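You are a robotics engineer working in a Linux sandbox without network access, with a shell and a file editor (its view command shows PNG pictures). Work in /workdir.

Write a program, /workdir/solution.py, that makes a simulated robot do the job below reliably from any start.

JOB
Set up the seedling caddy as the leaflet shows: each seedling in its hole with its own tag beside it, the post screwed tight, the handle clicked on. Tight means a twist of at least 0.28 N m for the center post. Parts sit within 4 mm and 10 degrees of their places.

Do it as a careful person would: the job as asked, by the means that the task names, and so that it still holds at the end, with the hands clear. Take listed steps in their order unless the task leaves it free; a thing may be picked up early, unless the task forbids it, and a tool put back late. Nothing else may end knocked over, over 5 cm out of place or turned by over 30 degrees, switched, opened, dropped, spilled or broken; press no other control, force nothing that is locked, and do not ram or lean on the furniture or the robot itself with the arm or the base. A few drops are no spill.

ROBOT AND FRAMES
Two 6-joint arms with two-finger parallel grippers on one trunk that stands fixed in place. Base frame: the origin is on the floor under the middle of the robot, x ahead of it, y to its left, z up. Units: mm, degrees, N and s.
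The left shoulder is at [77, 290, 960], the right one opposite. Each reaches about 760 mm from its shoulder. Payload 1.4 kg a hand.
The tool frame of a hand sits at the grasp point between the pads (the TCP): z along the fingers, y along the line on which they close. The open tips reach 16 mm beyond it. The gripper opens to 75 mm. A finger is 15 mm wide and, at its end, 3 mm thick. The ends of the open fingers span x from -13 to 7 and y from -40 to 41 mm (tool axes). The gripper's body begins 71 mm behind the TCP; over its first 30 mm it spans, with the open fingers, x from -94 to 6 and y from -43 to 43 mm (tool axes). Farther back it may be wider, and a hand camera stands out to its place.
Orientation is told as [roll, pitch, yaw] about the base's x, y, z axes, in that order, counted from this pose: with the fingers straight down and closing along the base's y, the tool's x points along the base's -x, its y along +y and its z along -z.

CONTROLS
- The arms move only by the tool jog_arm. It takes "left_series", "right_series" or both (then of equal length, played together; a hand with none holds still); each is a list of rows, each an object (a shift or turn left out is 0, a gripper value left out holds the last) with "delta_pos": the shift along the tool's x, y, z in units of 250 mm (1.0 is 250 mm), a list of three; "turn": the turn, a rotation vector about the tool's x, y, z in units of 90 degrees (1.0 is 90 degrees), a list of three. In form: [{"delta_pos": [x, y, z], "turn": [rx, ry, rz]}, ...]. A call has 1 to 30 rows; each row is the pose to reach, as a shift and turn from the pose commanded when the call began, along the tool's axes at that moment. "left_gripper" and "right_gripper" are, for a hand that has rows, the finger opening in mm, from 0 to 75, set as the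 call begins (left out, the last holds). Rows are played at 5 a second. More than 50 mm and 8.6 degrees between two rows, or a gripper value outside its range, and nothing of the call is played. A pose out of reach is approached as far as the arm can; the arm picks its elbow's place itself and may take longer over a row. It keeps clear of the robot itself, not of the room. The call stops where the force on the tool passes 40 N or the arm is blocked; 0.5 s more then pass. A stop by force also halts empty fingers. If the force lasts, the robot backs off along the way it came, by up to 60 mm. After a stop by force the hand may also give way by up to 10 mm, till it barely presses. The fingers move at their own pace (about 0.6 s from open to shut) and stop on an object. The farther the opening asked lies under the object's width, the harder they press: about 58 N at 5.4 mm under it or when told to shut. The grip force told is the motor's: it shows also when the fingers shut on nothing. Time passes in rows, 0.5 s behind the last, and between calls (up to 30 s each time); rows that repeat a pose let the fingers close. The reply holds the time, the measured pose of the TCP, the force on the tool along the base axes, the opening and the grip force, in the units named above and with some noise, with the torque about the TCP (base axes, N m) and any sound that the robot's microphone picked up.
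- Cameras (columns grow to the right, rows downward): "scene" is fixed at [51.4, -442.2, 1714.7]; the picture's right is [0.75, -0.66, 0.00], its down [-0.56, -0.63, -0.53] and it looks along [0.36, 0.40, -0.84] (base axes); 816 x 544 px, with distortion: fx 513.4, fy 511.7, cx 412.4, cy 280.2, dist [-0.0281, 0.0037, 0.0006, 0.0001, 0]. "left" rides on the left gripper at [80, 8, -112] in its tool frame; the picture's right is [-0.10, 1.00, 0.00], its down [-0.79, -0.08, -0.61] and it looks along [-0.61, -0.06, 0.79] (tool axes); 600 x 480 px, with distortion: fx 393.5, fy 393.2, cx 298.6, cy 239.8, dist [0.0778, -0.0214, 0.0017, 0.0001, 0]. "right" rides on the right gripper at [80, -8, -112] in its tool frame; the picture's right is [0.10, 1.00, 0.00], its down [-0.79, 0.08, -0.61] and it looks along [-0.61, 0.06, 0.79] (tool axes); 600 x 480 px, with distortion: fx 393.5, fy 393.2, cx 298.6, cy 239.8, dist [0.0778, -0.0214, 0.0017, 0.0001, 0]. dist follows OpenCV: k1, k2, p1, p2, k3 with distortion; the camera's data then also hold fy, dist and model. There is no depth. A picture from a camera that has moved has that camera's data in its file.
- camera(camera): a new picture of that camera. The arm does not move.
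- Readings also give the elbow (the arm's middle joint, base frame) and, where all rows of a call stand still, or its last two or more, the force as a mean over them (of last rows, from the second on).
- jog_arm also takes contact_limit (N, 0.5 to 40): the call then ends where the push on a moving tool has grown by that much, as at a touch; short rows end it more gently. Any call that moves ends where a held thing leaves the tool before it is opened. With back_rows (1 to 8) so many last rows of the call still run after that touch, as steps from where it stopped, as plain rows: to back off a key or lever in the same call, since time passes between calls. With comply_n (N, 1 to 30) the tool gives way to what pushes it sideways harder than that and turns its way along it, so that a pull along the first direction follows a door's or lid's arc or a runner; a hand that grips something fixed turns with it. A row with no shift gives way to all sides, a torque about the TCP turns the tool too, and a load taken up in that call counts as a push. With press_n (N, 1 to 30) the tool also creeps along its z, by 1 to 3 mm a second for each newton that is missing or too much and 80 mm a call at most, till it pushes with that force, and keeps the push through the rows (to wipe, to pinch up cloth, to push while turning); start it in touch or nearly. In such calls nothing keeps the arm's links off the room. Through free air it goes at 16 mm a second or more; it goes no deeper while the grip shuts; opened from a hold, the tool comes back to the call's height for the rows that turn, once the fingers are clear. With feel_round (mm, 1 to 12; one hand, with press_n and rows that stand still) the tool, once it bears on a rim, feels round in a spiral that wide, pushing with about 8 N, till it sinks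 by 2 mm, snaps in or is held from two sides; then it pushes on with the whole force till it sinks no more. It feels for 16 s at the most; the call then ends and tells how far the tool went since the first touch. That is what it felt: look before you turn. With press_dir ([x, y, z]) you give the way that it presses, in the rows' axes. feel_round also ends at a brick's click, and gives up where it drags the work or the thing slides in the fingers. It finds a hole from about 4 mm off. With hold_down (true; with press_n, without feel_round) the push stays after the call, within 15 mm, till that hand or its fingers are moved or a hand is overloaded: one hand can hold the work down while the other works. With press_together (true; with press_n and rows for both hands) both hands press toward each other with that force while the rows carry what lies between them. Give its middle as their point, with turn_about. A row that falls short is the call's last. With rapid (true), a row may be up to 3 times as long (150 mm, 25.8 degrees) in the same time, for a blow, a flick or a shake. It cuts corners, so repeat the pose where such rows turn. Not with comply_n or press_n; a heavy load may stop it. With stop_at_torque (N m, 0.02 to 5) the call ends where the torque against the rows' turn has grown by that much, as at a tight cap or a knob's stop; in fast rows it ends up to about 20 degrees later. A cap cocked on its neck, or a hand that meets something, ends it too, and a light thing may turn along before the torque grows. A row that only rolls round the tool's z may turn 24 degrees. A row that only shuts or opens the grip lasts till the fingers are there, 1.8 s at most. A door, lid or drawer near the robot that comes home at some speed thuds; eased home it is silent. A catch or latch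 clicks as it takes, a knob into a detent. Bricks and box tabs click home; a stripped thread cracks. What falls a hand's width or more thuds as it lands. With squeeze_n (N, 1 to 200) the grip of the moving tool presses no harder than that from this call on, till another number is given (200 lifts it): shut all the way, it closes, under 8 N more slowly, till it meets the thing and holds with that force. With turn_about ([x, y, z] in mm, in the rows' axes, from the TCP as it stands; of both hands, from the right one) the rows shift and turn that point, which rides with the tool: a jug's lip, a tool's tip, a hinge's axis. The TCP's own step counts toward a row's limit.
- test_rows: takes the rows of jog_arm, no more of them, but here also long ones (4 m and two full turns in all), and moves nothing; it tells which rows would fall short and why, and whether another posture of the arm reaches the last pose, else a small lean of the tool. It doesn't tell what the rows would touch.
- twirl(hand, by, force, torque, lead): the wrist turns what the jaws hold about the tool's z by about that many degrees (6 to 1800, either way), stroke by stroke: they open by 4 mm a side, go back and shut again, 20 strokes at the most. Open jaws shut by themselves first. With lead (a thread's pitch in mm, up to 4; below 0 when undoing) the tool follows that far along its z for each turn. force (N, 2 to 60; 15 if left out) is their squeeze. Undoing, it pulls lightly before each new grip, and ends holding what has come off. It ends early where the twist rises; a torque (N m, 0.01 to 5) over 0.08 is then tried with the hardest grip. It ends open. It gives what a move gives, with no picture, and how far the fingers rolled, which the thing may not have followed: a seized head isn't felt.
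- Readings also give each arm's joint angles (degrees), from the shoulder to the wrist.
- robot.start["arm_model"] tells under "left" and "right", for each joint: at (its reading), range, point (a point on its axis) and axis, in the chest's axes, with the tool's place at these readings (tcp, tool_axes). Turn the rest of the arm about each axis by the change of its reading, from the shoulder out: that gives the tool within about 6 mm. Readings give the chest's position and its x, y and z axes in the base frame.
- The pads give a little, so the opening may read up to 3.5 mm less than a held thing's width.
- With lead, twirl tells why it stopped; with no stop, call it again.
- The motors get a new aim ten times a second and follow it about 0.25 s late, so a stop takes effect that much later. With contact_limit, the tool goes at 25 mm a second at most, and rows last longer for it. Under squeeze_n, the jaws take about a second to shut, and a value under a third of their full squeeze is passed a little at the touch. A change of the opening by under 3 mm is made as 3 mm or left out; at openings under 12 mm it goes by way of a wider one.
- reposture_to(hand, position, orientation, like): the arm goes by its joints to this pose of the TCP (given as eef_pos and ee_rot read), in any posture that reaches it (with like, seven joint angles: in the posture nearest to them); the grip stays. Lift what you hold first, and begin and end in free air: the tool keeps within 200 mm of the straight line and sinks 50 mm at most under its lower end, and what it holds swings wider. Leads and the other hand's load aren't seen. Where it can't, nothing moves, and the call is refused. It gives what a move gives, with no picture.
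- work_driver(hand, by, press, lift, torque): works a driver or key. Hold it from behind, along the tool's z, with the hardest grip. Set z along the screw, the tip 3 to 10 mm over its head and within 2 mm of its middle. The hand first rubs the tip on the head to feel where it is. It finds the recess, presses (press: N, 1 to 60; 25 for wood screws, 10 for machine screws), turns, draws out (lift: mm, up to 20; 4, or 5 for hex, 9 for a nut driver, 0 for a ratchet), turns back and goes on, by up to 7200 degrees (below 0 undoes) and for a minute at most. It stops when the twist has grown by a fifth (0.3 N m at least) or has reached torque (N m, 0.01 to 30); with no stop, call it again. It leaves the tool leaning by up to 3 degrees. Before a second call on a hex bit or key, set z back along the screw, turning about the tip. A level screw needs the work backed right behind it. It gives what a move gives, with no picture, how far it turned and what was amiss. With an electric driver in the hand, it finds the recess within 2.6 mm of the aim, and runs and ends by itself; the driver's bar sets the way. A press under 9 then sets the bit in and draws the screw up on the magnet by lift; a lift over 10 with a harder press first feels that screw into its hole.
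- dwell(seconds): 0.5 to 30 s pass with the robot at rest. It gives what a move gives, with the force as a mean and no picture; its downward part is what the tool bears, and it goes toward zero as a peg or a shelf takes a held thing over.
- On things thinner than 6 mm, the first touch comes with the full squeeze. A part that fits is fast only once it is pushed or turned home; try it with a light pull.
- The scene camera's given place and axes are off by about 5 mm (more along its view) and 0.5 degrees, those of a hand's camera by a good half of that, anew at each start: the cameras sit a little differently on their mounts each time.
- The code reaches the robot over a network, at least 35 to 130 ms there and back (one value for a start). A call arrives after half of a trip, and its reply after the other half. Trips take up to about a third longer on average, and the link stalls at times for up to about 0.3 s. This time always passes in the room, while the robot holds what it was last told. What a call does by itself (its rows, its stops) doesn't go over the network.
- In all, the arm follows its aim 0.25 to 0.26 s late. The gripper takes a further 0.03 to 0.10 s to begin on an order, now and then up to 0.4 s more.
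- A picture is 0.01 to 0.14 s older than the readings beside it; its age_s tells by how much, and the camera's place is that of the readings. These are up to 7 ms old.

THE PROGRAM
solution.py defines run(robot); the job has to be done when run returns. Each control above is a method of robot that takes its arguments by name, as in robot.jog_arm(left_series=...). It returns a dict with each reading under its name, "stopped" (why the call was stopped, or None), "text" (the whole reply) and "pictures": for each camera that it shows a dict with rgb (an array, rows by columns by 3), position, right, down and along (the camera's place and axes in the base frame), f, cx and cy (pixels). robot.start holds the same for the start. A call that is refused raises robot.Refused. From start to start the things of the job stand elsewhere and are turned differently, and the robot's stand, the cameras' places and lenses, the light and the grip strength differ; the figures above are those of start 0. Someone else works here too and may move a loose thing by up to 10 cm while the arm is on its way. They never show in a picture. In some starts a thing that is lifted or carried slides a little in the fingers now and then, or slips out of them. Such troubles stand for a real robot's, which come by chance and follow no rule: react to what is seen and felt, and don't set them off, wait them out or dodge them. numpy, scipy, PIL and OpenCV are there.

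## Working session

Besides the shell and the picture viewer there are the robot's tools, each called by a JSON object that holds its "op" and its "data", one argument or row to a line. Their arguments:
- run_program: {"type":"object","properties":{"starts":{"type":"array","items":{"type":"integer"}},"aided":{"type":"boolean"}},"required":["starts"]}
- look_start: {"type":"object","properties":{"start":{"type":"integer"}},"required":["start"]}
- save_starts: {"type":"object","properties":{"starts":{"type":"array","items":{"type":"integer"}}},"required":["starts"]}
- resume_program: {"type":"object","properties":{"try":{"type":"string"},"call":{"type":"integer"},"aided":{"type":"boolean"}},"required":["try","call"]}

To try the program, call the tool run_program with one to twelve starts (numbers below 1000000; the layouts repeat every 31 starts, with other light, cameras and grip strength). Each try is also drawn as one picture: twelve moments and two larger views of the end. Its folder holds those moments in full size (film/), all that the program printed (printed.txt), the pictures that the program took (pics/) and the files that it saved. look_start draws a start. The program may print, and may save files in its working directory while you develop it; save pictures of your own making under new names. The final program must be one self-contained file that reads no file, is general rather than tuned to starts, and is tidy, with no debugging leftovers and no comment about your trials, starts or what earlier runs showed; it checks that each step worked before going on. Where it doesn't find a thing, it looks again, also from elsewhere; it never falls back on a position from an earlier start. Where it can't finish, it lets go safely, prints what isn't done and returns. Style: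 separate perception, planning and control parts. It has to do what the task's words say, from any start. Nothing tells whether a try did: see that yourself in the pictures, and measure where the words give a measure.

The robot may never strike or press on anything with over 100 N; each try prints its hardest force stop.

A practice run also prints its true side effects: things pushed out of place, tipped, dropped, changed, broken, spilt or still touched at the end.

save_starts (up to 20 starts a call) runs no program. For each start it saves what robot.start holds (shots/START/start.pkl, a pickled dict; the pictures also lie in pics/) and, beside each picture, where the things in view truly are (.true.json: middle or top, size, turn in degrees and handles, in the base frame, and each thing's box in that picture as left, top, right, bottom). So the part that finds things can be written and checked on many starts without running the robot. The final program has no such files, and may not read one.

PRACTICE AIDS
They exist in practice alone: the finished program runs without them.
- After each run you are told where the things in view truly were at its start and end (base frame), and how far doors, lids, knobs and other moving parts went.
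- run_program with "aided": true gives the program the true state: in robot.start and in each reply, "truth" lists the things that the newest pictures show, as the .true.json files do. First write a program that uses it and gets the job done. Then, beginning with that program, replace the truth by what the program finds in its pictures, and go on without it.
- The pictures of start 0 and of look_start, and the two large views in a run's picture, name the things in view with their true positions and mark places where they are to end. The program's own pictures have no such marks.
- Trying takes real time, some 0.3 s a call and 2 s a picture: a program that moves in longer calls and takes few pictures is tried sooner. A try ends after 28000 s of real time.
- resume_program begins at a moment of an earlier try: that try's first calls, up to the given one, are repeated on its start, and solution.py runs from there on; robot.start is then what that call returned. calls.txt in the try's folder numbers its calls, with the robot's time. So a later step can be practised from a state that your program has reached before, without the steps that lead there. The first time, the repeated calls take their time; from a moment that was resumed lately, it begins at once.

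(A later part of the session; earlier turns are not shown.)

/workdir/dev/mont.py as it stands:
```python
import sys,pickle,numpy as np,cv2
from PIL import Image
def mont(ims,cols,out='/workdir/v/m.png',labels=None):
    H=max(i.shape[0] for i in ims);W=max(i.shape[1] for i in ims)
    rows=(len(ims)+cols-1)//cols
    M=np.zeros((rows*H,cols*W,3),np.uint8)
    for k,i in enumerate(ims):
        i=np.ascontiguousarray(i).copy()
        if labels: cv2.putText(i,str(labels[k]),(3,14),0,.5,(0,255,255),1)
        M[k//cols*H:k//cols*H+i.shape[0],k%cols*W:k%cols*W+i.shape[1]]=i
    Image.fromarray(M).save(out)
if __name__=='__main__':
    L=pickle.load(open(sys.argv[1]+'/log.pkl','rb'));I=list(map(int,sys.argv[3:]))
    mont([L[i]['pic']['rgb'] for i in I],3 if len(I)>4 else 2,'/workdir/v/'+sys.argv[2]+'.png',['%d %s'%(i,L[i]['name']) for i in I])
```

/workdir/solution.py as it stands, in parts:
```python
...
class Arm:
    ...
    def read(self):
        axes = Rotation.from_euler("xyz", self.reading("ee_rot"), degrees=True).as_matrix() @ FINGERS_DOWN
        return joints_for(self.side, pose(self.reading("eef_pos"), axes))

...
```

```bash
cd /workdir/dev && cat src/70_job* dbg.py e1.py build.sh res.sh
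```

```text
# ---------------------------------------------------------------------------------------------------
# The job
# ---------------------------------------------------------------------------------------------------

class Job(Fitter):
    TRIES = 8
    SPOTS = {1: ((30, 320), (-140, 270)), -1: ((50, -260), (70, -420), (-130, -230), (-130, -320))}
    MORE_SPOTS = ((60, -540), (-120, -480), (-60, 450), (120, 230), (-150, 0), (0, 0))
    SLANTS = (Z - 0.7 * X, Z, Z + 0.6 * Y, Z - 0.6 * Y)

    def __init__(self, robot):
        super().__init__(robot)
        self.mishaps = (Trouble, robot.Refused)

    def survey(self):
        """Finds the tray, calibrates each arm on it, and looks over each arm's side of the bench."""
        for side in (-1, 1):
            self.arm = self.arms[side]
            self.park()
        for x, y in ((480, 80), (480, -80), (480, 240), (400, 80), (600, 80)):
            if not self.world.one(TRAY):
                self.view(np.array([x, y, BOARD_TOP]), 430, [])
        if not self.world.one(TRAY):
            raise Trouble("the tray is not in sight")
        for side in (1, -1):
            self.use(side)
            earlier = []
            for distance in (380, 300, 340, 290):
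                self.view(carry(self.world.bench, 30 * Z), distance, earlier, self.world.all(TRAY))
            for spot in self.SPOTS[side]:
                self.view(carry(self.world.bench, (*spot, 20)), 320, [], self.world.things, self.SLANTS[0])

    def unclear(self):
        return [thing for thing in self.world.things if thing.doubted or thing.shape.kind_colours and not thing.kind]

    def take_stock(self):
        """Looks again till each thing is known: first where an unclear one was, then all over the bench."""
        world, looked = self.world, {}
        spots = [*self.SPOTS[-1], *self.MORE_SPOTS, *self.SPOTS[1]]
        tour = ((spot, slant) for slant in np.roll(self.SLANTS, -1, 0) for spot in spots)
        while self.unclear() or any(map(world.lacks, STOCK)):
            thing = next((thing for thing in self.unclear() if len(looked.setdefault(thing, [])) < 3), None)
            if thing:
                count = len(looked[thing])
                self.view(thing.middle, (230, 320, 320)[count], looked[thing], [thing], self.SLANTS[count])
                looked[thing] += [thing.middle + Z] * (len(looked[thing]) == count)
                continue
            spot, slant = next(tour, (None, None))
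            if spot is None:
                raise Trouble("a " + " and a ".join(shape.name for shape in STOCK if world.lacks(shape)) + " is not in sight")
            lefts = any(map(world.lacks, (PLATE, POST, HANDLE)))
            rights = any(map(world.lacks, (CUP, TAG)))
            if slant is not self.SLANTS[1] or (lefts if spot[1] > 0 else rights):
                self.view(carry(world.bench, (*spot, 20)), 340, [], world.things, slant)

    def choose(self, berth):
        """The thing for a berth: one that is on the caddy already, or else of twins the left one for the left berth."""
        world = self.world
        twins = [other for other in CUP_BERTHS + TAG_BERTHS if other.name == berth.name and other is not berth]
        things = [thing for thing in world.all(berth.shape) if thing.kind == berth.kind
                  and not any(twin.holds(world.caddy, thing) for twin in twins)]
        if not things:
            for thing in world.all(berth.shape):
                thing.votes *= thing.settled
            raise Trouble(f"no {berth.name} is left")
        leftward = np.sign(sum(berth.poses[0, 1, 3] - twin.poses[0, 1, 3] for twin in twins))
        return max(things, key=lambda thing: (berth.miss(world.caddy, thing.frame)[0] < 20, world.anchor(thing) is PLATE,
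                                              leftward * thing.middle[1]))

    def fill(self, berth):
        """Carries the right thing, by stopovers if need be, till it is seen in the berth."""
        for _ in range(5):
            if not self.held:
                self.take_stock()
                thing = self.choose(berth)
                if berth.holds(self.world.caddy, thing):
                    thing.settled = True
                    return thing
                self.take(thing, berth)
            self.set_down(berth)
        raise Trouble(f"the {berth.name} does not sit in its place")

    def lay_plate(self):
        self.fill(PLATE_BERTH)
        self.world.cover()

    def fit_post(self):
        post = self.world.one(POST)
        if self.held or not POST_BERTH.holds(self.world.caddy, post):
            post = self.fill(POST_LOOSE)
        self.screw(post)
        if not POST_BERTH.holds(self.world.caddy, post):
            raise Trouble("the post is not down on the plate")

    def fit_handle(self):
        handle = self.fill(HANDLE_LOOSE)
        if not self.press(handle):
            raise Trouble("the handle has not clicked")

    def persist(self, step):
        """Tries a step again after each trouble. Returns whether it got done."""
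        for attempt in range(self.TRIES):
            try:
                if attempt:
                    self.recover()
                step()
                return True
            except self.mishaps as trouble:
                print(f"Trouble: {trouble}")
        return False


# ---- dev only ----
import pickle, time, io, base64, zlib, os
np.set_printoptions(precision=2,suppress=True,linewidth=190)
SHAPES={s.name:s for s in (TRAY,PLATE,CUP,TAG,POST,HANDLE)}
BERTHS=[PLATE_BERTH,*CUP_BERTHS,*TAG_BERTHS,POST_BERTH,HANDLE_BERTH,HANDLE_ANY_WAY,POST_LOOSE,HANDLE_LOOSE]
CLASSES={c.__name__:c for c in list(globals().values()) if isinstance(c,type) and c.__module__==__name__}
class DBG: robot=None;calls=0;truth=None;pics=0;t0=time.time();job=None;quiet=False;fits=[];log=[]
class Pk(pickle.Pickler):
    def persistent_id(s,o):
        if isinstance(o,Shape): return ('s',o.name)
        if o is DBG.robot: return ('r',)
        if DBG.robot is not None and o is DBG.robot.Refused: return ('f',)
        if isinstance(o,type) and o.__name__ in CLASSES: return ('c',o.__name__)
        for i,b in enumerate(BERTHS):
            if o is b: return ('b',i)
class Up(pickle.Unpickler):
    def persistent_load(s,p): return (DBG.robot.Refused if DBG.robot else Trouble) if p[0]=='f' else SHAPES[p[1]] if p[0]=='s' else DBG.robot if p[0]=='r' else BERTHS[p[1]] if p[0]=='b' else CLASSES[p[1]]
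def dumps(o):
    f=io.BytesIO();Pk(f).dump(o);return f.getvalue()
def mark(name,*extra):
    open('mark_%s.pkl'%name,'wb').write(dumps((DBG.calls,DBG.job,extra)));print('MARK',name,'call',DBG.calls)
def restore(robot,blob):
    DBG.robot=Spy(robot);DBG.calls,DBG.job,extra=Up(io.BytesIO(zlib.decompress(base64.b64decode(blob)))).load();return (DBG.job,*extra)
class Spy:
    def __init__(s,r): s.r=r;s.Refused=r.Refused;s.start={k:v for k,v in r.start.items() if k not in('pictures','truth')}
    def __getattr__(s,n):
        def f(**k):
            r=getattr(s.r,n)(**k);DBG.calls+=1;DBG.last=r
            if n=='camera': DBG.truth=r.get('truth');DBG.pic=r['pictures'][k['camera']];return r
            DBG.clock=r.get('clock')
            snd={k:v for k,v in r.items() if not k.startswith(('left','right','chest','clock','text','stopped','pictures','truth'))}
            if r.get('stopped') or snd: print('   !',DBG.calls,r.get('stopped'),snd)
            return {k:v for k,v in r.items() if k not in('pictures','truth')}
        return f
def true_err(w,t):
    T=DBG.truth or [];b=[x for x in T if 'board' in x['name']]
    if b: DBG.board=np.array(b[0]['centre'],float)
    c=[x for x in T if t.shape.name in x['name']]
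    if not c or not hasattr(DBG,'board'): return ''
    m=carry(inverse(w.bench)@t.frame,{CUP:44*Z,PLATE:3.5*Z}.get(t.shape,t.shape.centre))
    o=np.array([DBG.board[0]+20,DBG.board[1],750]);x=min(c,key=lambda x:length(x['centre']-o-m))
    return 'true %s yaw %s tilt %s err %s'%(x['centre']-o,x.get('yaw'),x.get('tilt'),m-(x['centre']-o))
def tell(t,tag=''):
    w=DBG.job.world;f=inverse(w.bench)@t.frame
    print('  ',tag,t.name,'seen' if w.just_saw(t) else 'UNSEEN',f[:3,3],'yaw %.1f tilt %.1f'%(heading(f[:3,0]),t.tilt),true_err(w,t))
def overlay(w,v):
    im=np.clip(v.rgb,0,255).astype(np.uint8).copy();im=cv2.resize(im,None,fx=2,fy=2,interpolation=cv2.INTER_CUBIC)
    for t in w.things:
        for u in v.pixels(edges_of(v,t.shape,t.frame,w.solids([t]))[0]): cv2.circle(im,tuple(np.round((u+.5)*2-.5).astype(int).tolist()),1,(0,255,255) if w.just_saw(t) else (255,0,0),-1)
    return im
_measure=Observer.measure
def measure(s,t,*a,**k):
    f=_measure(s,t,*a,**k);DBG.fits.append((t,f));return f
Observer.measure=measure
_observe=Observer.observe
def observe(s):
    w=s.world;DBG.fits=[];t0=time.time()
    if DBG.keep: open('obs_%03d.pkl'%(w.pictures+1),'wb').write(dumps((w,DBG.pic,s.stance,DBG.truth)))
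    _observe(s)
    print(' pic %d c%d %s %.1fs'%(w.pictures,DBG.calls,'LR'[s.stance.side<0],time.time()-t0),len(w.things),''.join(t.shape.name[:2].title() for t in w.things if w.just_saw(t)),'|',' '.join('%s:%d/%d'%(t.shape.name[:2],f.agreed,f.seen) for t,f in DBG.fits if f.seen>12 and (f.quality<.7 or t.in_tool is not None or t.is_landmark)),'DOUBT '+','.join(t.name for t in w.things if t.doubted) if any(t.doubted for t in w.things) else '')
    cv2.imwrite('ov_%03d.jpg'%w.pictures,overlay(w,s.view)[:760,:,::-1],[1,85])
DBG.keep=True
Observer.observe=observe
def begin(robot):
    DBG.robot=Spy(robot);DBG.job=Job(DBG.robot);return DBG.job
def off(arm,tool,point=np.zeros(3)): return np.r_[carry(arm.tool,point)-carry(tool,point),change_between(tool,arm.tool)[3:]]

def wrap(cls,name,after=None,before=None):
    f=getattr(cls,name)
    def g(s,*a,**k):
        if before: before(s,*a)
        r=f(s,*a,**k)
        if after: after(s,r,*a)
        return r
    setattr(cls,name,g)
def _plan(s,p,thing,berth):
    a=(thing.frame@p.grasp)[:3,2];b=(s.world.caddy@p.goal@p.grasp)[:3,2]
    print('PLAN t=%.0f'%DBG.clock,thing.name,'LR'[p.side<0],'cost %.1f tilt %.0f>%.0f az %.0f>%.0f'%(p.cost,angle_between(a,-Z),angle_between(b,-Z),heading(a),heading(b)),p.goal[:3,3],'' if p.berth is berth else 'STOPOVER');tell(thing,'before')
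wrap(Worker,'approach',_plan)
wrap(Worker,'take',lambda s,r,t,b:(print('    width',s.arm.opening,s.arm.reading('finger_force'),change_between(inverse(s.plan.grasp),t.in_tool)),tell(t,'held')))
wrap(Worker,'set_down',lambda s,r,b:tell(DBG.carried,'after'),lambda s,b:setattr(DBG,'carried',s.held))
def run(robot):
    j=begin(robot);w=j.world
    assert j.persist(j.survey) and j.persist(j.take_stock)
    for t in w.things[1:]: tell(t)
    mark('survey')
    assert j.persist(j.lay_plate);mark('plate')
    assert j.persist(lambda:j.fill(POST_LOOSE));mark('postloose')
    assert j.persist(j.fit_post);mark('post');tell(w.one(POST));tell(w.one(PLATE))
    t=w.one(HANDLE);j.take(t,HANDLE_LOOSE);mark('handleheld');j.set_down(HANDLE_LOOSE);mark('handle')
    print(DBG.clock,time.time()-DBG.t0)
#!/bin/sh
# build.sh [extra files...]  -> /workdir/solution.py ; always refreshes dev/sol.py
cd /workdir/dev
cat src/*.py > sol.py
cat sol.py "$@" > ../solution.py
#!/bin/sh
# res.sh RUN MARK exp.py
cd /workdir/dev
python3 - "$1" "$2" <<'P' > /tmp/blob.py
import sys,glob,zlib,base64
f=glob.glob('/workdir/runs/%s*/mark_%s.pkl'%(sys.argv[1],sys.argv[2]))[0]
print('BLOB=%r'%base64.b64encode(zlib.compress(open(f,'rb').read())).decode())
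P
shift; shift
./build.sh dbg.py /tmp/blob.py "$@"
grep -h MARK /workdir/runs/*/printed.txt | tail -0
```

```bash
cd /workdir/dev && ./build.sh dbg.py e1.py && python3 -c "import ast;ast.parse(open('../solution.py').read())"
```

```text
(no output)
```

{"op": "run_program", "data": {
  "starts": [2,4],
  "aided": true
}}

```text
start 2: the program crashed; ended at 397 s after 179 calls; force stops 0; side effects: none; picture: runs/026_start2/film.png
truly, at the start (base frame, mm): cup plate middle [564.0, 384.0, 764.0], turned -90.0 degrees; collard seedling middle [649.0, -111.0, 794.0], turned -100.0 degrees; collard tag middle [459.0, -280.0, 778.0], turned -90.0 degrees; kohlrabi seedling middle [569.0, -93.0, 794.0], turned 113.0 degrees; kohlrabi tag middle [409.0, -280.0, 778.0], turned -90.0 degrees; mustard seedling middle [673.0, -206.0, 795.0], turned -93.0 degrees; mustard tag middle [409.0, -110.0, 778.0], turned -90.0 degrees; mustard seedling middle [568.0, -295.0, 795.0], turned -122.0 degrees; mustard tag middle [459.0, -195.0, 778.0], turned -90.0 degrees; collard seedling middle [510.0, -188.0, 794.0], turned 27.0 degrees; collard tag middle [459.0, -110.0, 778.0], turned -90.0 degrees; kohlrabi seedling middle [672.0, -314.0, 794.0], turned -126.0 degrees; kohlrabi tag middle [409.0, -195.0, 778.0], turned -90.0 degrees; center post middle [430.0, 304.0, 762.0], turned -77.0 degrees; carry handle middle [349.0, 442.0, 751.0], turned 91.0 degrees; caddy board middle [544.0, 80.0, 754.0], turned -90.0 degrees
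truly, at the end (base frame, mm): cup plate middle [570.0, 104.0, 783.0], turned -95.0 degrees; collard seedling middle [649.0, -111.0, 794.0], turned -100.0 degrees; collard tag middle [459.0, -280.0, 778.0], turned -90.0 degrees; kohlrabi seedling middle [569.0, -93.0, 794.0], turned 113.0 degrees; kohlrabi tag middle [409.0, -280.0, 778.0], turned -90.0 degrees; mustard seedling middle [673.0, -206.0, 795.0], turned -93.0 degrees; mustard tag middle [409.0, -110.0, 778.0], turned -90.0 degrees; mustard seedling middle [568.0, -295.0, 795.0], turned -122.0 degrees; mustard tag middle [459.0, -195.0, 778.0], turned -90.0 degrees; collard seedling middle [510.0, -188.0, 794.0], turned 27.0 degrees; collard tag middle [459.0, -110.0, 778.0], turned -90.0 degrees; kohlrabi seedling middle [672.0, -314.0, 794.0], turned -126.0 degrees; kohlrabi tag middle [409.0, -195.0, 778.0], turned -90.0 degrees; center post middle [570.0, 104.0, 855.0], turned -157.0 degrees; carry handle middle [349.0, 442.0, 751.0], turned 91.0 degrees; green drip tray middle [570.0, 104.0, 780.0], turned -95.0 degrees
2 -0.56 -0.53] [-1.7, 3.0, 0.0]
 pic 38 c112 L 0.2s 16 SeSePlPo | pl:318/334 po:39/64 po:40/64 
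   after post seen [-1.16  0.08 53.63] yaw -134.4 tilt 0.1 true [  0.   0. 106.] yaw -135.0 tilt 0 err [-1.15 -0.01  0.63]
MARK postloose call 112
 pic 39 c115 L 0.1s 16 PlPo | pl:68/202 pl:199/208 
   stroke post seen [ 3.9  -2.47 53.57] yaw -134.5 tilt 0.2 true [  0.   0. 106.] yaw -135.0 tilt 0 err [ 4.11 -2.46  0.57]
   ! 123 stopped in row 26 (left hand): the torque grew by the amount asked; the commanded pose is now the measured one {}
     twist 141.5717932956746 [-0.01, 0.0, 0.03] [-4.2, -0.1, -0.6] 26.0
 pic 40 c127 L 0.2s 16  | pl:2/88 pl:5/83 po:0/138 po:15/116 
Trouble: the post is not seen on the stud
 pic 41 c131 L 0.1s 16 PlPo | pl:181/187 
   stroke post seen [15.84  3.49 53.27] yaw -137.9 tilt 0.3 true [ 10.   8. 105.] yaw 84.0 tilt 0 err [ 5.94 -4.81  1.27]
   ! 139 stopped in row 25 (left hand): the torque grew by the amount asked; the commanded pose is now the measured one {}
     twist 129.72710424170626 [-0.05, 0.18, -0.03] [-4.8, 1.0, 1.0] 26.0
 pic 42 c143 L 0.2s 16  | pl:0/27 pl:18/34 po:8/90 po:10/87 
Trouble: the post is not seen on the stud
 pic 43 c147 L 0.2s 16  | pl:28/117 pl:29/116 po:0/120 po:0/120 
Trouble: the post is not seen on the stud
 pic 44 c151 L 0.2s 16  | pl:38/159 pl:42/156 po:1/125 po:3/120 
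Trouble: the post is not seen on the stud
 pic 45 c155 L 0.2s 16  | pl:40/164 pl:49/161 po:0/122 po:0/122 
Trouble: the post is not seen on the stud
 pic 46 c159 L 0.2s 16  | pl:29/149 pl:43/148 po:2/112 po:4/114 
Trouble: the post is not seen on the stud
 pic 47 c163 L 0.2s 16  | pl:26/129 pl:46/143 po:0/121 po:0/121 
Trouble: the post is not seen on the stud
 pic 48 c167 L 0.2s 16 Po | pl:32/125 pl:60/124 po:0/117 
   stroke post seen [ 6.2  22.54 46.33] yaw -138.5 tilt 1.1 true [ 10.  20. 105.] yaw -25.0 tilt 0 err [-3.1   1.77 -5.68]
     twist 131.93759812013113 [0.18, -0.13, 0.1] [-8.9, 0.2, 7.8] 25.8
 pic 49 c179 L 0.2s 16  | pl:51/141 pl:52/138 po:52/145 po:53/146 
Trouble: the post is not seen on the stud
Traceback (most recent call last):
  File "solution.py", line 2089, in run
    assert j.persist(j.fit_post);mark('post');tell(w.one(POST));tell(w.one(PLATE))
           ~~~~~~~~~^^^^^^^^^^^^
AssertionError

start 4: the program ran to its end; ended at 468 s after 209 calls; force stops 0; side effects: none; picture: runs/026_start4/film.png
truly, at the start (base frame, mm): cup plate middle [488.0, 419.0, 764.0], turned 6.0 degrees; collard seedling middle [499.0, -111.0, 794.0], turned -100.0 degrees; collard tag middle [309.0, -280.0, 778.0], turned -90.0 degrees; kohlrabi seedling middle [382.0, -105.0, 794.0], turned -21.0 degrees; kohlrabi tag middle [259.0, -280.0, 778.0], turned -90.0 degrees; mustard seedling middle [499.0, -195.0, 795.0], turned -88.0 degrees; mustard tag middle [259.0, -110.0, 778.0], turned -90.0 degrees; mustard seedling middle [419.0, -290.0, 795.0], turned 4.0 degrees; mustard tag middle [309.0, -195.0, 778.0], turned -90.0 degrees; collard seedling middle [368.0, -200.0, 794.0], turned 48.0 degrees; collard tag middle [309.0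, -110.0, 778.0], turned -90.0 degrees; kohlrabi seedling middle [532.0, -335.0, 794.0], turned -149.0 degrees; kohlrabi tag middle [259.0, -195.0, 778.0], turned -90.0 degrees; center post middle [277.0, 354.0, 762.0], turned 149.0 degrees; carry handle middle [255.0, 457.0, 761.0], turned 141.0 degrees; caddy board middle [394.0, 80.0, 754.0], turned -90.0 degrees
truly, at the end (base frame, mm): cup plate middle [412.0, 79.0, 783.0], turned -88.0 degrees; collard seedling middle [499.0, -111.0, 794.0], turned -100.0 degrees; collard tag middle [309.0, -280.0, 778.0], turned -90.0 degrees; kohlrabi seedling middle [382.0, -105.0, 794.0], turned -21.0 degrees; kohlrabi tag middle [259.0, -280.0, 778.0], turned -90.0 degrees; mustard seedling middle [499.0, -195.0, 795.0], turned -88.0 degrees; mustard seedling middle [419.0, -290.0, 795.0], turned 4.0 degrees; collard seedling middle [368.0, -200.0, 794.0], turned 48.0 degrees; kohlrabi seedling middle [532.0, -335.0, 794.0], turned -149.0 degrees; center post middle [412.0, 79.0, 851.0], turned -180.0 degrees; carry handle middle [412.0, 79.0, 912.0], turned 90.0 degrees; green drip tray middle [412.0, 79.0, 780.0], turned -88.0 degrees; caddy board middle [394.0, 80.0, 754.0], turned -90.0 degrees; leaflet middle [703.0, 0.0, 873.0], turned -88.0 degrees; dosing cup middle [604.0, -680.0, 925.0], turned -90.0 degrees; lock ring middle [604.0, -680.0, 899.0], turned -90.0 degrees
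 c155 L 0.1s 16 PlPo | pl:275/291 po:67/96 po:66/96 
   stroke post seen [-0.83 -0.18 49.45] yaw 177.3 tilt 0.4 true [ -1.   0. 102.] yaw 175.0 tilt 0 err [-0.09 -0.41  0.45]
     twist 154.83860227699236 [-0.01, -0.06, 0.06] [3.0, -1.8, 8.6] 25.7
 pic 32 c164 L 0.1s 16 PlPo | pl:276/292 po:63/97 po:65/97 
   stroke post seen [-0.64 -0.09 48.86] yaw 176.8 tilt 0.3 true [ -1.   0. 102.] yaw 19.0 tilt 0 err [ 0.21 -0.35 -0.14]
   ! 169 stopped in row 4 (left hand): the torque grew by the amount asked; the commanded pose is now the measured one {}
     twist 5.438312750185702 [-0.34, -0.57, 0.06] [-2.5, 1.7, 1.6] 25.9
     twist 18.829875320763065 [0.15, -0.03, 0.12] [-2.4, 1.2, 6.7] 25.9
     twist 155.62186905004106 [0.01, -0.05, 0.11] [4.0, -2.9, 8.2] 25.7
 pic 33 c177 L 0.1s 16 PlPo | pl:270/285 
   stroke post seen [-1.24 -0.15 49.12] yaw 175.7 tilt 0.5 true [ -1.   0. 101.] yaw -137.0 tilt 0 err [-0.63 -0.48  1.11]
   ! 181 stopped in row 10 (left hand): the torque grew by the amount asked; the commanded pose is now the measured one {}
     twist 42.291118040714366 [0.08, 0.25, -0.17] [5.1, -2.3, 3.6] 25.9
   ! 183 stopped in row 4 (left hand): the torque grew by the amount asked; the commanded pose is now the measured one {}
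     twist 42.59542715882952 [-0.09, 0.02, -0.05] [0.7, -0.3, 0.2] 25.9
 pic 34 c187 L 0.1s 16 SeSePlPo | pl:273/285 
MARK post call 187
    post seen [-3.41 -0.94 49.3 ] yaw 177.1 tilt 0.3 true [ -2.  -1. 101.] yaw -180.0 tilt 0 err [-1.7   0.07  1.29]
    plate seen [-2.92 -0.4  29.98] yaw 1.7 tilt 0.1 true [-2. -1. 33.] yaw -88.0 tilt 0 err [-0.92  0.59  0.48]
 pic 35 c190 L 0.1s 16 Ha |  
PLAN t=431 handle L cost 3.3 tilt 19>85 az -127>2 [  0.   0. 146.] 
   before handle seen [-170.12  361.26   14.73] yaw 52.9 tilt 103.7 true [-159.  377.   11.] yaw 141.0 tilt 104 err [ 0.12 -1.74 -0.64]
 pic 36 c196 L 0.1s 16 Ha | ha:118/120 
    width 16.7 52.2 [ 1.99 -0.01  0.93 -0.29  1.53 -0.03]
   held handle seen [-170.54  364.04   49.21] yaw 46.7 tilt 103.4 true [-158.  378.   45.] yaw 141.0 tilt 104 err [-1.27  0.04 -0.07]
MARK handleheld call 196
 pic 37 c199 L 0.2s 16 SePlPoHa | pl:79/79 ha:83/119 ha:84/119 
     peck [0. 0.] [0. 0.] [ -0.83  -1.61 -10.33] [-1.5, 1.0, 1.5]
     down [-0.51 -1.24 -2.35] [1.3, -1.4, 0.3]
 pic 38 c209 L 0.1s 16 SePlPoHa | pl:149/153 
   after handle seen [ -4.24  -0.51 143.57] yaw -176.9 tilt 0.8 true [ -2.  -1. 162.] yaw 90.0 tilt 0 err [-2.49  0.39  0.05]
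MARK handle call 209
467.9 657.1048972606659
```

```bash
cd /workdir && cat runs/026_start2/printed.txt | cut -c1-220 | head -120
```

```text
 pic 1 c6 L 0.1s 1 Tr |  
 pic 2 c8 L 1.4s 4 TrSeSeSe | tr:146/167 
 pic 3 c10 L 0.2s 4 Tr | tr:111/118 
 pic 4 c12 L 0.5s 5 TrSeSe | tr:204/208 
 pic 5 c14 L 1.2s 6 TrSeSeSe | tr:120/124 
 pic 6 c16 L 0.4s 7 TrPl | tr:34/61 tr:62/63 
 pic 7 c18 L 0.6s 9 TrPlPoHa | tr:68/68 pl:343/357 
 pic 8 c21 R 0.3s 9 TrSeSePlPo | tr:205/210 pl:214/243 
 pic 9 c23 R 0.2s 9 TrSeSePl | tr:202/206 pl:113/129 
 pic 10 c25 R 0.8s 9 TrPl | tr:187/188 pl:369/417 
 pic 11 c27 R 0.2s 9 TrSePl | tr:183/185 pl:239/243 
 pic 12 c29 R 0.4s 10 TrSeSeSeSeSeSe | tr:75/79 se:22/64 
 pic 13 c31 R 0.2s 10 SeSeSeSeSe |  
 pic 14 c33 R 0.8s 15 TrSeSeSeSeTaTaTaTaTa | tr:102/107 
 pic 15 c35 R 0.8s 15 TrSeSeSeSeSeTaTaTaTaTa | tr:60/67 ta:21/34 
 pic 16 c37 R 0.6s 15 TrSeSeSeSeSeTaTa | tr:47/54 
 pic 17 c39 R 0.2s 15 SeSeSe |  
 pic 18 c41 R 0.3s 15 TrSeSeTaTaTa | tr:59/59 ta:0/27 ta:0/27 DOUBT mustard tag
 pic 19 c43 R 0.7s 15 TrSeSeSeTaTaTaTaTa | tr:143/148 po:14/22 
 pic 20 c45 R 0.3s 15 SeSeSeSeTaTaTa | ta:5/26 ta:5/27 DOUBT mustard tag
 pic 21 c47 R 0.6s 15 TrSeSeSeSeSePlTaTaTaTaTa | tr:94/101 pl:31/38 
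 pic 22 c49 R 0.2s 15 SeSeSe |  
 pic 23 c51 R 0.2s 15 SeTa | ta:13/22 ta:12/22 
 pic 24 c54 L 0.2s 15 PlPoHa | pl:228/234 
 pic 25 c56 L 0.1s 15 TrPl | tr:55/56 pl:185/189 
 pic 26 c58 L 0.2s 15 TrPo | tr:84/87 ta:2/18 
 pic 27 c60 L 0.4s 15 TrSeSeSePl | tr:187/189 pl:19/19 
 pic 28 c62 L 0.1s 15 PlPo | pl:396/396 
 pic 29 c65 L 0.2s 15 TrPlPoHa | tr:19/19 pl:222/224 
 pic 30 c67 L 0.5s 16 TrSeSeSeSeSeSeTaTaTa | tr:30/30 ta:9/18 ta:10/31 ta:11/23 
    collard seedling seen [  84.26 -188.88    0.9 ] yaw 4.5 tilt 0.4 
    mustard seedling seen [   3.22 -371.97    1.89] yaw -6.3 tilt 0.3 
    collard seedling seen [ -55.22 -266.17    1.75] yaw -2.2 tilt 0.4 
    kohlrabi seedling seen [   4.23 -171.41    1.71] yaw -9.0 tilt 0.3 
    mustard seedling seen [ 108.77 -285.42    0.43] yaw 6.6 tilt 0.3 
    plate UNSEEN [  0.23 304.12  10.59] yaw -0.2 tilt 0.1 
    post UNSEEN [-121.97  172.74    7.27] yaw -71.0 tilt 87.5 
    handle UNSEEN [-233.35  362.62    4.11] yaw -1.1 tilt 105.1 
    kohlrabi seedling seen [ 107.99 -393.11    0.55] yaw 4.4 tilt 0.4 
    kohlrabi tag UNSEEN [-154.75 -274.29    0.71] yaw 0.1 tilt 0.7 
    mustard tag UNSEEN [-150.6  -186.43   -0.32] yaw -178.9 tilt 4.3 
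    kohlrabi tag seen [-154.46 -360.6     1.12] yaw 0.6 tilt 0.5 
    collard tag UNSEEN [-103.36 -360.15    0.15] yaw -0.2 tilt 0.6 
    collard tag seen [-105.9  -211.06    0.08] yaw 1.6 tilt 1.1 
    mustard tag seen [-105.72 -241.9    -0.29] yaw -1.4 tilt 1.4 
MARK survey call 67
 pic 31 c70 L 0.1s 16 Pl | pl:301/304 
PLAN t=166 plate L cost 0.3 tilt 20>20 az 9>10 [ 0.  0. 30.] 
   before plate seen [  0.24 304.12  10.56] yaw -0.2 tilt 0.1 
 pic 32 c77 L 0.1s 16 Pl | pl:213/231 
    width 22.8 54.8 [-1.29  0.1  -1.81 -0.01 -0.27 -0.09]
   held plate seen [ -7.52 303.01  37.69] yaw -0.1 tilt 2.0 
 pic 33 c79 L 0.1s 16 Pl | pl:200/232 
     peck [0. 0.] [0. 0.] [-1.51  1.01  0.83] [5.6, -2.5, 4.2]
     peck [-0.44  0.41] [ 0.75 -0.51] [-0.46  0.64  0.67] [2.8, -1.7, 6.9]
     peck [ 0.07 -0.85] [ 0.76 -0.62] [  0.6   -1.64 -15.08] [2.7, -1.6, -0.3]
     down [ 1.11 -0.22  0.43] [4.4, -2.7, 2.0]
 pic 34 c91 L 0.2s 16 Pl | tr:2/14 pl:288/294 
   after plate seen [ 0.38 -0.14 30.98] yaw -0.0 tilt 0.1 
MARK plate call 91
 pic 35 c93 L 0.1s 16 PlPo | pl:24/25 
PLAN t=214 post L cost 1.6 tilt 36>50 az -78>45 [ 0.   0.  53.5] 
   before post seen [-122.15  173.32    9.24] yaw -75.9 tilt 86.4 true [-134.  224.   12.] yaw -77.0 tilt 87 err [0.3  0.94 0.56]
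 pic 36 c101 L 0.2s 16 Pl | pl:50/55 po:23/44 po:25/47 
    width 26.0 54.7 [-0.97  0.    1.96  0.    0.    0.  ]
   held post UNSEEN [-122.19  172.86   42.45] yaw -73.1 tilt 86.2 true [-134.  224.   46.] yaw -67.0 tilt 87 err [ 0.07  0.42 -0.06]
 pic 37 c103 L 0.1s 16 PlPo | pl:286/293 po:32/42 
     peck [0. 0.] [0. 0.] [ 0.13 -1.36 -6.54] [1.0, -1.1, 2.0]
     down [ 0.92 -0.56 -0.53] [-1.7, 3.0, 0.0]
 pic 38 c112 L 0.2s 16 SeSePlPo | pl:318/334 po:39/64 po:40/64 
   after post seen [-1.16  0.08 53.63] yaw -134.4 tilt 0.1 true [  0.   0. 106.] yaw -135.0 tilt 0 err [-1.15 -0.01  0.63]
MARK postloose call 112
 pic 39 c115 L 0.1s 16 PlPo | pl:68/202 pl:199/208 
   stroke post seen [ 3.9  -2.47 53.57] yaw -134.5 tilt 0.2 true [  0.   0. 106.] yaw -135.0 tilt 0 err [ 4.11 -2.46  0.57]
   ! 123 stopped in row 26 (left hand): the torque grew by the amount asked; the commanded pose is now the measured one {}
     twist 141.5717932956746 [-0.01, 0.0, 0.03] [-4.2, -0.1, -0.6] 26.0
 pic 40 c127 L 0.2s 16  | pl:2/88 pl:5/83 po:0/138 po:15/116 
Trouble: the post is not seen on the stud
 pic 41 c131 L 0.1s 16 PlPo | pl:181/187 
   stroke post seen [15.84  3.49 53.27] yaw -137.9 tilt 0.3 true [ 10.   8. 105.] yaw 84.0 tilt 0 err [ 5.94 -4.81  1.27]
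   ! 139 stopped in row 25 (left hand): the torque grew by the amount asked; the commanded pose is now the measured one {}
     twist 129.72710424170626 [-0.05, 0.18, -0.03] [-4.8, 1.0, 1.0] 26.0
 pic 42 c143 L 0.2s 16  | pl:0/27 pl:18/34 po:8/90 po:10/87 
Trouble: the post is not seen on the stud
 pic 43 c147 L 0.2s 16  | pl:28/117 pl:29/116 po:0/120 po:0/120 
Trouble: the post is not seen on the stud
 pic 44 c151 L 0.2s 16  | pl:38/159 pl:42/156 po:1/125 po:3/120 
Trouble: the post is not seen on the stud
 pic 45 c155 L 0.2s 16  | pl:40/164 pl:49/161 po:0/122 po:0/122 
Trouble: the post is not seen on the stud
 pic 46 c159 L 0.2s 16  | pl:29/149 pl:43/148 po:2/112 po:4/114 
Trouble: the post is not seen on the stud
 pic 47 c163 L 0.2s 16  | pl:26/129 pl:46/143 po:0/121 po:0/121 
Trouble: the post is not seen on the stud
 pic 48 c167 L 0.2s 16 Po | pl:32/125 pl:60/124 po:0/117 
   stroke post seen [ 6.2  22.54 46.33] yaw -138.5 tilt 1.1 true [ 10.  20. 105.] yaw -25.0 tilt 0 err [-3.1   1.77 -5.68]
     twist 131.93759812013113 [0.18, -0.13, 0.1] [-8.9, 0.2, 7.8] 25.8
 pic 49 c179 L 0.2s 16  | pl:51/141 pl:52/138 po:52/145 po:53/146 
Trouble: the post is not seen on the stud
Traceback (most recent call last):
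  File "solution.py", line 2089, in run
    assert j.persist(j.fit_post);mark('post');tell(w.one(POST));tell(w.one(PLATE))
           ~~~~~~~~~^^^^^^^^^^^^
AssertionError
```

```bash
cd /workdir && cat runs/026_start4/printed.txt | cut -c1-220 | head -100
```

```text
 pic 1 c6 L 0.1s 1 Tr |  
 pic 2 c8 L 0.3s 1 Tr | tr:146/151 
 pic 3 c10 L 0.4s 2 TrSe | tr:165/170 
 pic 4 c12 L 0.6s 2 TrSe | tr:168/171 
 pic 5 c14 L 0.6s 3 TrSeSe | tr:134/135 
 pic 6 c16 L 0.3s 4 TrPl | tr:57/58 
 pic 7 c18 L 0.4s 6 TrPlPoHa | tr:106/108 pl:286/287 
 pic 8 c21 R 0.2s 6 TrSePlPoHa | tr:173/190 pl:227/280 
 pic 9 c23 R 0.6s 7 TrSeTa | tr:141/144 
 pic 10 c25 R 0.3s 7 TrPlPoHa | tr:158/158 pl:243/291 ha:17/25 ha:17/25 
 pic 11 c27 R 0.5s 7 TrSeTa | tr:132/138 
 pic 12 c29 R 0.8s 10 TrSeSeSeSeSe | tr:71/73 
 pic 13 c31 R 0.4s 10 SeSeSeSe |  
 pic 14 c33 R 0.7s 16 TrSeSeTaSeSeTaTaTaTaTa | tr:102/106 
 pic 15 c35 R 0.3s 16 TrSeTaSeSeSeSeTaTaTaTaTa | tr:72/72 
    kohlrabi seedling seen [ -32.96 -185.41    2.03] yaw 3.4 tilt 0.5 true [ -32. -185.   44.] yaw -21.0 tilt 0 err [-1.33 -0.23  2.03]
    collard seedling UNSEEN [  85.76 -189.53    0.45] yaw -2.7 tilt 0.3 true [  85. -191.   44.] yaw -100.0 tilt 0 err [0.52 1.36 0.45]
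    plate UNSEEN [ 73.76 339.2   10.9 ] yaw 96.0 tilt 0.2 true [ 74. 339.  14.] yaw 6.0 tilt 0 err [-0.25  0.2   0.4 ]
    post UNSEEN [-182.84  301.67    7.93] yaw 121.2 tilt 86.0 true [-137.  274.   12.] yaw 149.0 tilt 87 err [-0.38  0.68 -0.36]
    handle UNSEEN [-170.57  363.58   14.93] yaw 47.3 tilt 101.6 true [-159.  377.   11.] yaw 141.0 tilt 104 err [-0.2   0.67  0.22]
    collard tag seen [-104.49 -189.25    0.15] yaw -179.6 tilt 0.6 true [-105. -190.   28.] yaw -90.0 tilt 0 err [0.72 0.54 0.15]
    mustard seedling seen [  84.59 -274.34    0.76] yaw -7.4 tilt 0.1 true [  85. -275.   45.] yaw -88.0 tilt 0 err [-0.37  0.58 -0.24]
    mustard seedling seen [   4.73 -369.36    1.38] yaw 2.3 tilt 0.6 true [   5. -370.   45.] yaw 4.0 tilt 0 err [-0.56  0.95  0.38]
    kohlrabi seedling seen [ 117.53 -413.97    0.88] yaw -5.5 tilt 0.1 true [ 118. -415.   44.] yaw -149.0 tilt 0 err [-0.56  1.08  0.88]
    collard seedling seen [ -45.27 -279.67    0.71] yaw -11.6 tilt 0.7 true [ -46. -280.   44.] yaw 48.0 tilt 0 err [0.19 0.44 0.71]
    mustard tag seen [-154.49 -189.59   -0.22] yaw -180.0 tilt 0.4 true [-155. -190.   28.] yaw -90.0 tilt 0 err [ 0.69  0.32 -0.22]
    collard tag seen [-104.02 -360.12   -0.33] yaw 0.1 tilt 0.6 true [-105. -360.   28.] yaw -90.0 tilt 0 err [ 1.26 -0.06 -0.33]
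    kohlrabi tag seen [-154.1  -274.94   -0.24] yaw -0.0 tilt 0.3 true [-155. -275.   28.] yaw -90.0 tilt 0 err [ 0.98  0.17 -0.24]
    kohlrabi tag seen [-154.25 -359.79   -0.26] yaw 0.3 tilt 0.7 true [-155. -360.   28.] yaw -90.0 tilt 0 err [ 1.06  0.08 -0.26]
    mustard tag seen [-100.33 -274.99   -0.32] yaw 179.7 tilt 6.1 true [-105. -275.   28.] yaw -90.0 tilt 0 err [ 1.69  0.2  -0.48]
MARK survey call 35
 pic 16 c39 L 0.1s 16 Pl | pl:265/266 
PLAN t=89 plate L cost 0.0 tilt 0>0 az 24>-8 [ 0.  0. 30.] 
   before plate seen [ 73.78 339.18  10.92] yaw 96.0 tilt 0.2 true [ 74. 339.  14.] yaw 6.0 tilt 0 err [-0.23  0.18  0.42]
 pic 17 c45 L 0.1s 16 Pl | pl:182/188 
    width 23.2 53.1 [ 0.11 -0.03 -3.02 -0.09 -0.34 -0.13]
   held plate seen [ 72.2  339.19  43.12] yaw 96.2 tilt 1.0 true [ 73. 340.  46.] yaw 6.0 tilt 1 err [-0.74 -0.81  0.62]
 pic 18 c47 L 0.1s 16 SePl | pl:182/188 
     peck [0. 0.] [0. 0.] [-0.41  0.21 -7.35] [0.3, 0.2, -0.4]
     down [ 0.44 -0.27  0.  ] [1.1, -1.2, 1.9]
 pic 19 c57 L 0.2s 16 SePl | tr:0/13 pl:259/262 
   after plate seen [ 0.1   0.51 30.33] yaw 0.1 tilt 0.1 true [ 0.  0. 33.] yaw -90.0 tilt 0 err [0.11 0.5  0.83]
MARK plate call 57
 pic 20 c59 L 0.1s 16 PoHa |  
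PLAN t=128 post L cost 1.6 tilt 32>55 az 152>0 [ 0.   0.  53.5] 
   before post seen [-182.64  300.59    7.95] yaw 119.6 tilt 87.1 true [-137.  274.   12.] yaw 149.0 tilt 87 err [-0.02 -0.24 -1.34]
 pic 21 c64 L 0.1s 16 PoHa | po:99/118 
    width 26.1 53.1 [-0.21  0.68  1.01 -0.26 -0.96  0.43]
   held post seen [-178.92  300.45   42.66] yaw 130.8 tilt 85.4 true [-134.  273.   47.] yaw 149.0 tilt 86 err [ 0.34  0.19 -0.13]
 pic 22 c66 L 0.1s 16 SePlPo | pl:19/19 po:87/118 
     peck [0. 0.] [0. 0.] [ 1.58 -0.07 -7.09] [2.3, -1.3, 2.2]
     down [ 1.29 -0.38 -1.5 ] [0.7, -2.4, 2.5]
 pic 23 c76 L 0.2s 16 SePlPo | pl:59/60 
   after post seen [ 0.19  0.75 52.56] yaw 179.0 tilt 1.0 true [ -1.   0. 106.] yaw -179.0 tilt 0 err [ 0.25  0.7  -0.45]
MARK postloose call 76
 pic 24 c78 L 0.1s 16 PlPo | pl:289/294 
   stroke post seen [-0.55  0.73 52.75] yaw 179.3 tilt 0.1 true [ -1.   0. 106.] yaw -179.0 tilt 0 err [ 0.32  0.78 -0.25]
     twist 155.6963685578411 [0.17, 0.13, 0.04] [3.6, -2.6, 9.3] 25.9
 pic 25 c87 L 0.1s 16 PlPo | pl:271/285 
   stroke post seen [ 0.04  0.41 52.09] yaw 178.5 tilt 0.1 true [ -1.   0. 105.] yaw 26.0 tilt 0 err [0.95 0.39 0.09]
   ! 91 stopped in row 4 (left hand): the torque grew by the amount asked; the commanded pose is now the measured one {}
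     twist 7.524863260484892 [-0.35, -0.52, -0.03] [-4.5, 2.3, 1.2] 25.9
     twist 19.95350785290603 [0.21, 0.16, 0.06] [-2.1, 1.7, 9.4] 25.9
     twist 155.05027133482065 [0.02, 0.06, 0.04] [2.7, -2.3, 8.9] 25.9
 pic 26 c99 L 0.1s 16 PlPo | pl:271/285 po:64/96 po:62/97 
   stroke post seen [-0.27  0.66 51.82] yaw 177.9 tilt 0.3 true [ -1.   0. 105.] yaw -129.0 tilt 0 err [ 0.55  0.43 -0.18]
   ! 103 stopped in row 5 (left hand): the torque grew by the amount asked; the commanded pose is now the measured one {}
     twist 16.00479411381191 [-0.29, -0.36, -0.02] [1.3, -0.8, 0.9] 25.9
     twist 28.799549951822 [-0.02, -0.13, 0.06] [-4.3, 3.0, 7.4] 25.9
     twist 154.99242376424718 [-0.03, 0.28, 0.03] [3.4, -0.8, 10.1] 25.9
 pic 27 c111 L 0.1s 16 PlPo | pl:276/288 
   stroke post seen [-0.52  0.01 52.06] yaw 177.4 tilt 0.4 true [ -1.   0. 104.] yaw 75.0 tilt 0 err [ 0.2  -0.28  1.06]
   ! 115 stopped in row 4 (left hand): the torque grew by the amount asked; the commanded pose is now the measured one {}
     twist 6.428869937028509 [-0.42, -0.6, 0.04] [2.2, -0.7, 3.0] 25.9
     twist 19.12451256394641 [0.02, 0.0, 0.07] [-3.0, 2.0, 7.8] 25.9
     twist 155.34793813286583 [0.01, 0.13, 0.05] [3.3, -2.0, 9.0] 25.9
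 pic 28 c123 L 0.1s 16 PlPo | pl:275/289 
   stroke post seen [-0.51 -0.39 50.86] yaw 177.8 tilt 0.3 true [ -1.  -1. 104.] yaw -80.0 tilt 0 err [ 0.22  0.45 -0.14]
   ! 127 stopped in row 3 (left hand): the torque grew by the amount asked; the commanded pose is now the measured one {}
     twist 3.7129515481657336 [-0.19, -0.47, -0.02] [2.7, -0.9, 3.0] 25.7
     twist 16.430732797651103 [0.07, -0.23, 0.04] [-3.6, 2.5, 7.3] 25.9
     twist 154.78170150974208 [0.04, -0.32, 0.05] [2.3, -0.9, 8.1] 25.7
 pic 29 c135 L 0.2s 16 PlPo | pl:275/291 po:63/96 po:63/96 
   stroke post seen [-0.68 -0.16 50.83] yaw 177.5 tilt 0.4 true [ -1.   0. 103.] yaw 125.0 tilt 0 err [ 0.11 -0.41  0.83]
   ! 139 stopped in row 4 (left hand): the torque grew by the amount asked; the commanded pose is now the measured one {}
     twist 10.52210461317928 [-0.29, -0.47, 0.0] [2.1, -0.8, 2.2] 25.7
     twist 23.662567720731573 [-0.18, -0.47, 0.05] [-4.9, 2.6, 7.4] 25.7
     twist 155.23633895386203 [0.11, 0.02, 0.0] [1.4, -0.8, 8.1] 25.7
 pic 30 c147 L 0.1s 16 PlPo | pl:270/290 
   stroke post seen [-0.8  -0.19 50.56] yaw 177.3 tilt 0.6 true [ -1.   0. 103.] yaw -31.0 tilt 0 err [-0.13 -0.6   0.56]
     twist 154.7130268371524 [0.11, 0.05, 0.07] [3.1, -1.6, 8.8] 25.7
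 pic 31 c155 L 0.1s 16 PlPo | pl:275/291 po:67/96 po:66/96 
   stroke post seen [-0.83 -0.18 49.45] yaw 177.3 tilt 0.4 true [ -1.   0. 102.] yaw 175.0 tilt 0 err [-0.09 -0.41  0.45]
     twist 154.83860227699236 [-0.01, -0.06, 0.06] [3.0, -1.8, 8.6] 25.7
 pic 32 c164 L 0.1s 16 PlPo | pl:276/292 po:63/97 po:65/97 
   stroke post seen [-0.64 -0.09 48.86] yaw 176.8 tilt 0.3 true [ -1.   0. 102.] yaw 19.0 tilt 0 err [ 0.21 -0.35 -0.14]
   ! 169 stopped in row 4 (left hand): the torque grew by the amount asked; the commanded pose is now the measured one {}
     twist 5.438312750185702 [-0.34, -0.57, 0.06] [-2.5, 1.7, 1.6] 25.9
     twist 18.829875320763065 [0.15, -0.03, 0.12] [-2.4, 1.2, 6.7] 25.9
     twist 155.62186905004106 [0.01, -0.05, 0.11] [4.0, -2.9, 8.2] 25.7
```

View /workdir/runs/026_start2/film.png

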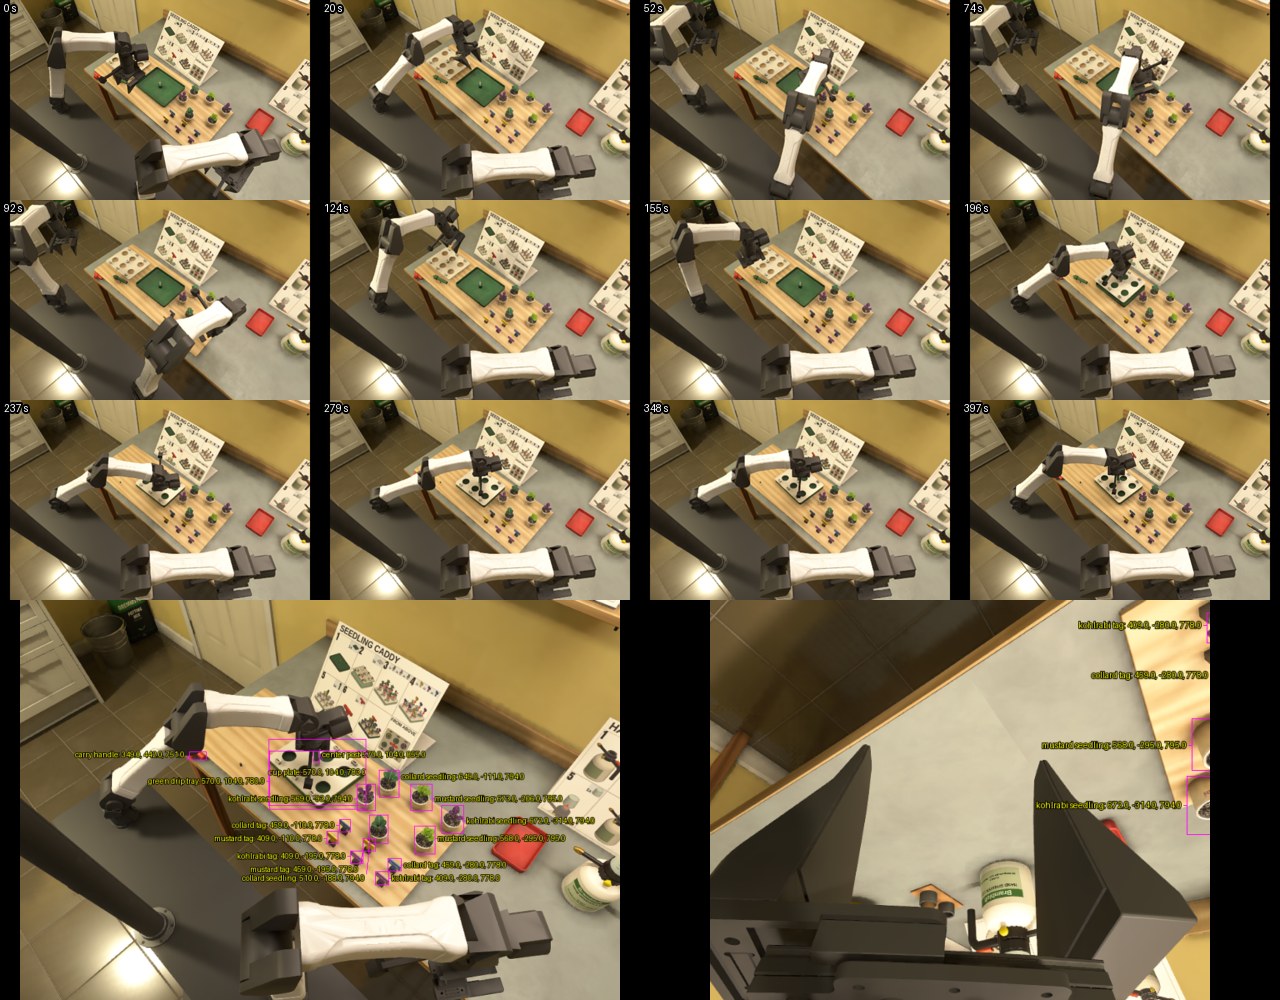

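```bash
cd /workdir && cat dev/ov.py dev/ob.py; python3 dev/ov.py 026_start2 14 18 20 30
```

```text
import sys,cv2
from mont import mont
d=sys.argv[1];I=list(map(int,sys.argv[2:]))
import glob
d=glob.glob('/workdir/runs/%s*'%d)[0]
ims=[cv2.imread('%s/ov_%03d.jpg'%(d,i))[...,::-1] for i in I]
if len(I)>1: ims=[cv2.resize(i,None,fx=.62 if len(I)<=4 else .45,fy=.62 if len(I)<=4 else .45,interpolation=cv2.INTER_AREA) for i in ims]
mont(ims,1 if len(I)==1 else 2 if len(I)<=4 else 3,labels=I)
import glob,sys
exec(open('/workdir/dev/sol.py').read()+open('/workdir/dev/dbg.py').read().replace('Observer.observe=observe',''))
from mont import mont
def load(run,i):
    f=glob.glob('/workdir/runs/%s*/obs_%03d.pkl'%(run,i))[0]
    w,pic,st,truth=Up(open(f,'rb')).load();DBG.truth=truth;DBG.fits=[]
    return w,pic,st
def replay(run,i):
    w,pic,st=load(run,i);v=View(pic);o=Observer(w,v,st);o.observe();return w,v,o
def base_img(v):
    im=np.clip(v.rgb,0,255).astype(np.uint8).copy();im[~v.free]//=2;im[~v.free,2]+=40;return im
def zoomfit(v,P,N,colour,size=700,z=None,reach=4,gain=1):
    u=v.pixels(P);lo=np.maximum(u.min(0)-12,0).astype(int);hi=np.minimum(u.max(0)+12,v.size).astype(int)
    z=z or min(8,size/max(hi-lo))
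    im=cv2.resize(np.clip(v.rgb*gain,0,255).astype(np.uint8)[lo[1]:hi[1],lo[0]:hi[0]],None,fx=z,fy=z,interpolation=cv2.INTER_CUBIC)
    o,f=nearest_edges(v,u,N,np.full(len(u),float(reach)),colour)
    for a,n,oo,ff in zip(u,N,o,f):
        c=tuple(np.round((a-lo+.5)*z-.5).astype(int).tolist())
        cv2.circle(im,c,2,(0,255,255) if ff and abs(oo)<1.2 else (255,0,255) if ff else (255,0,0),-1)
        if ff: cv2.line(im,c,tuple(np.round((a+n*oo-lo+.5)*z-.5).astype(int).tolist()),(255,255,255),1)
    return im
def zoom(w,v,t,**k): return zoomfit(v,*edges_of(v,t.shape,t.frame,w.solids([t])),**k)
```

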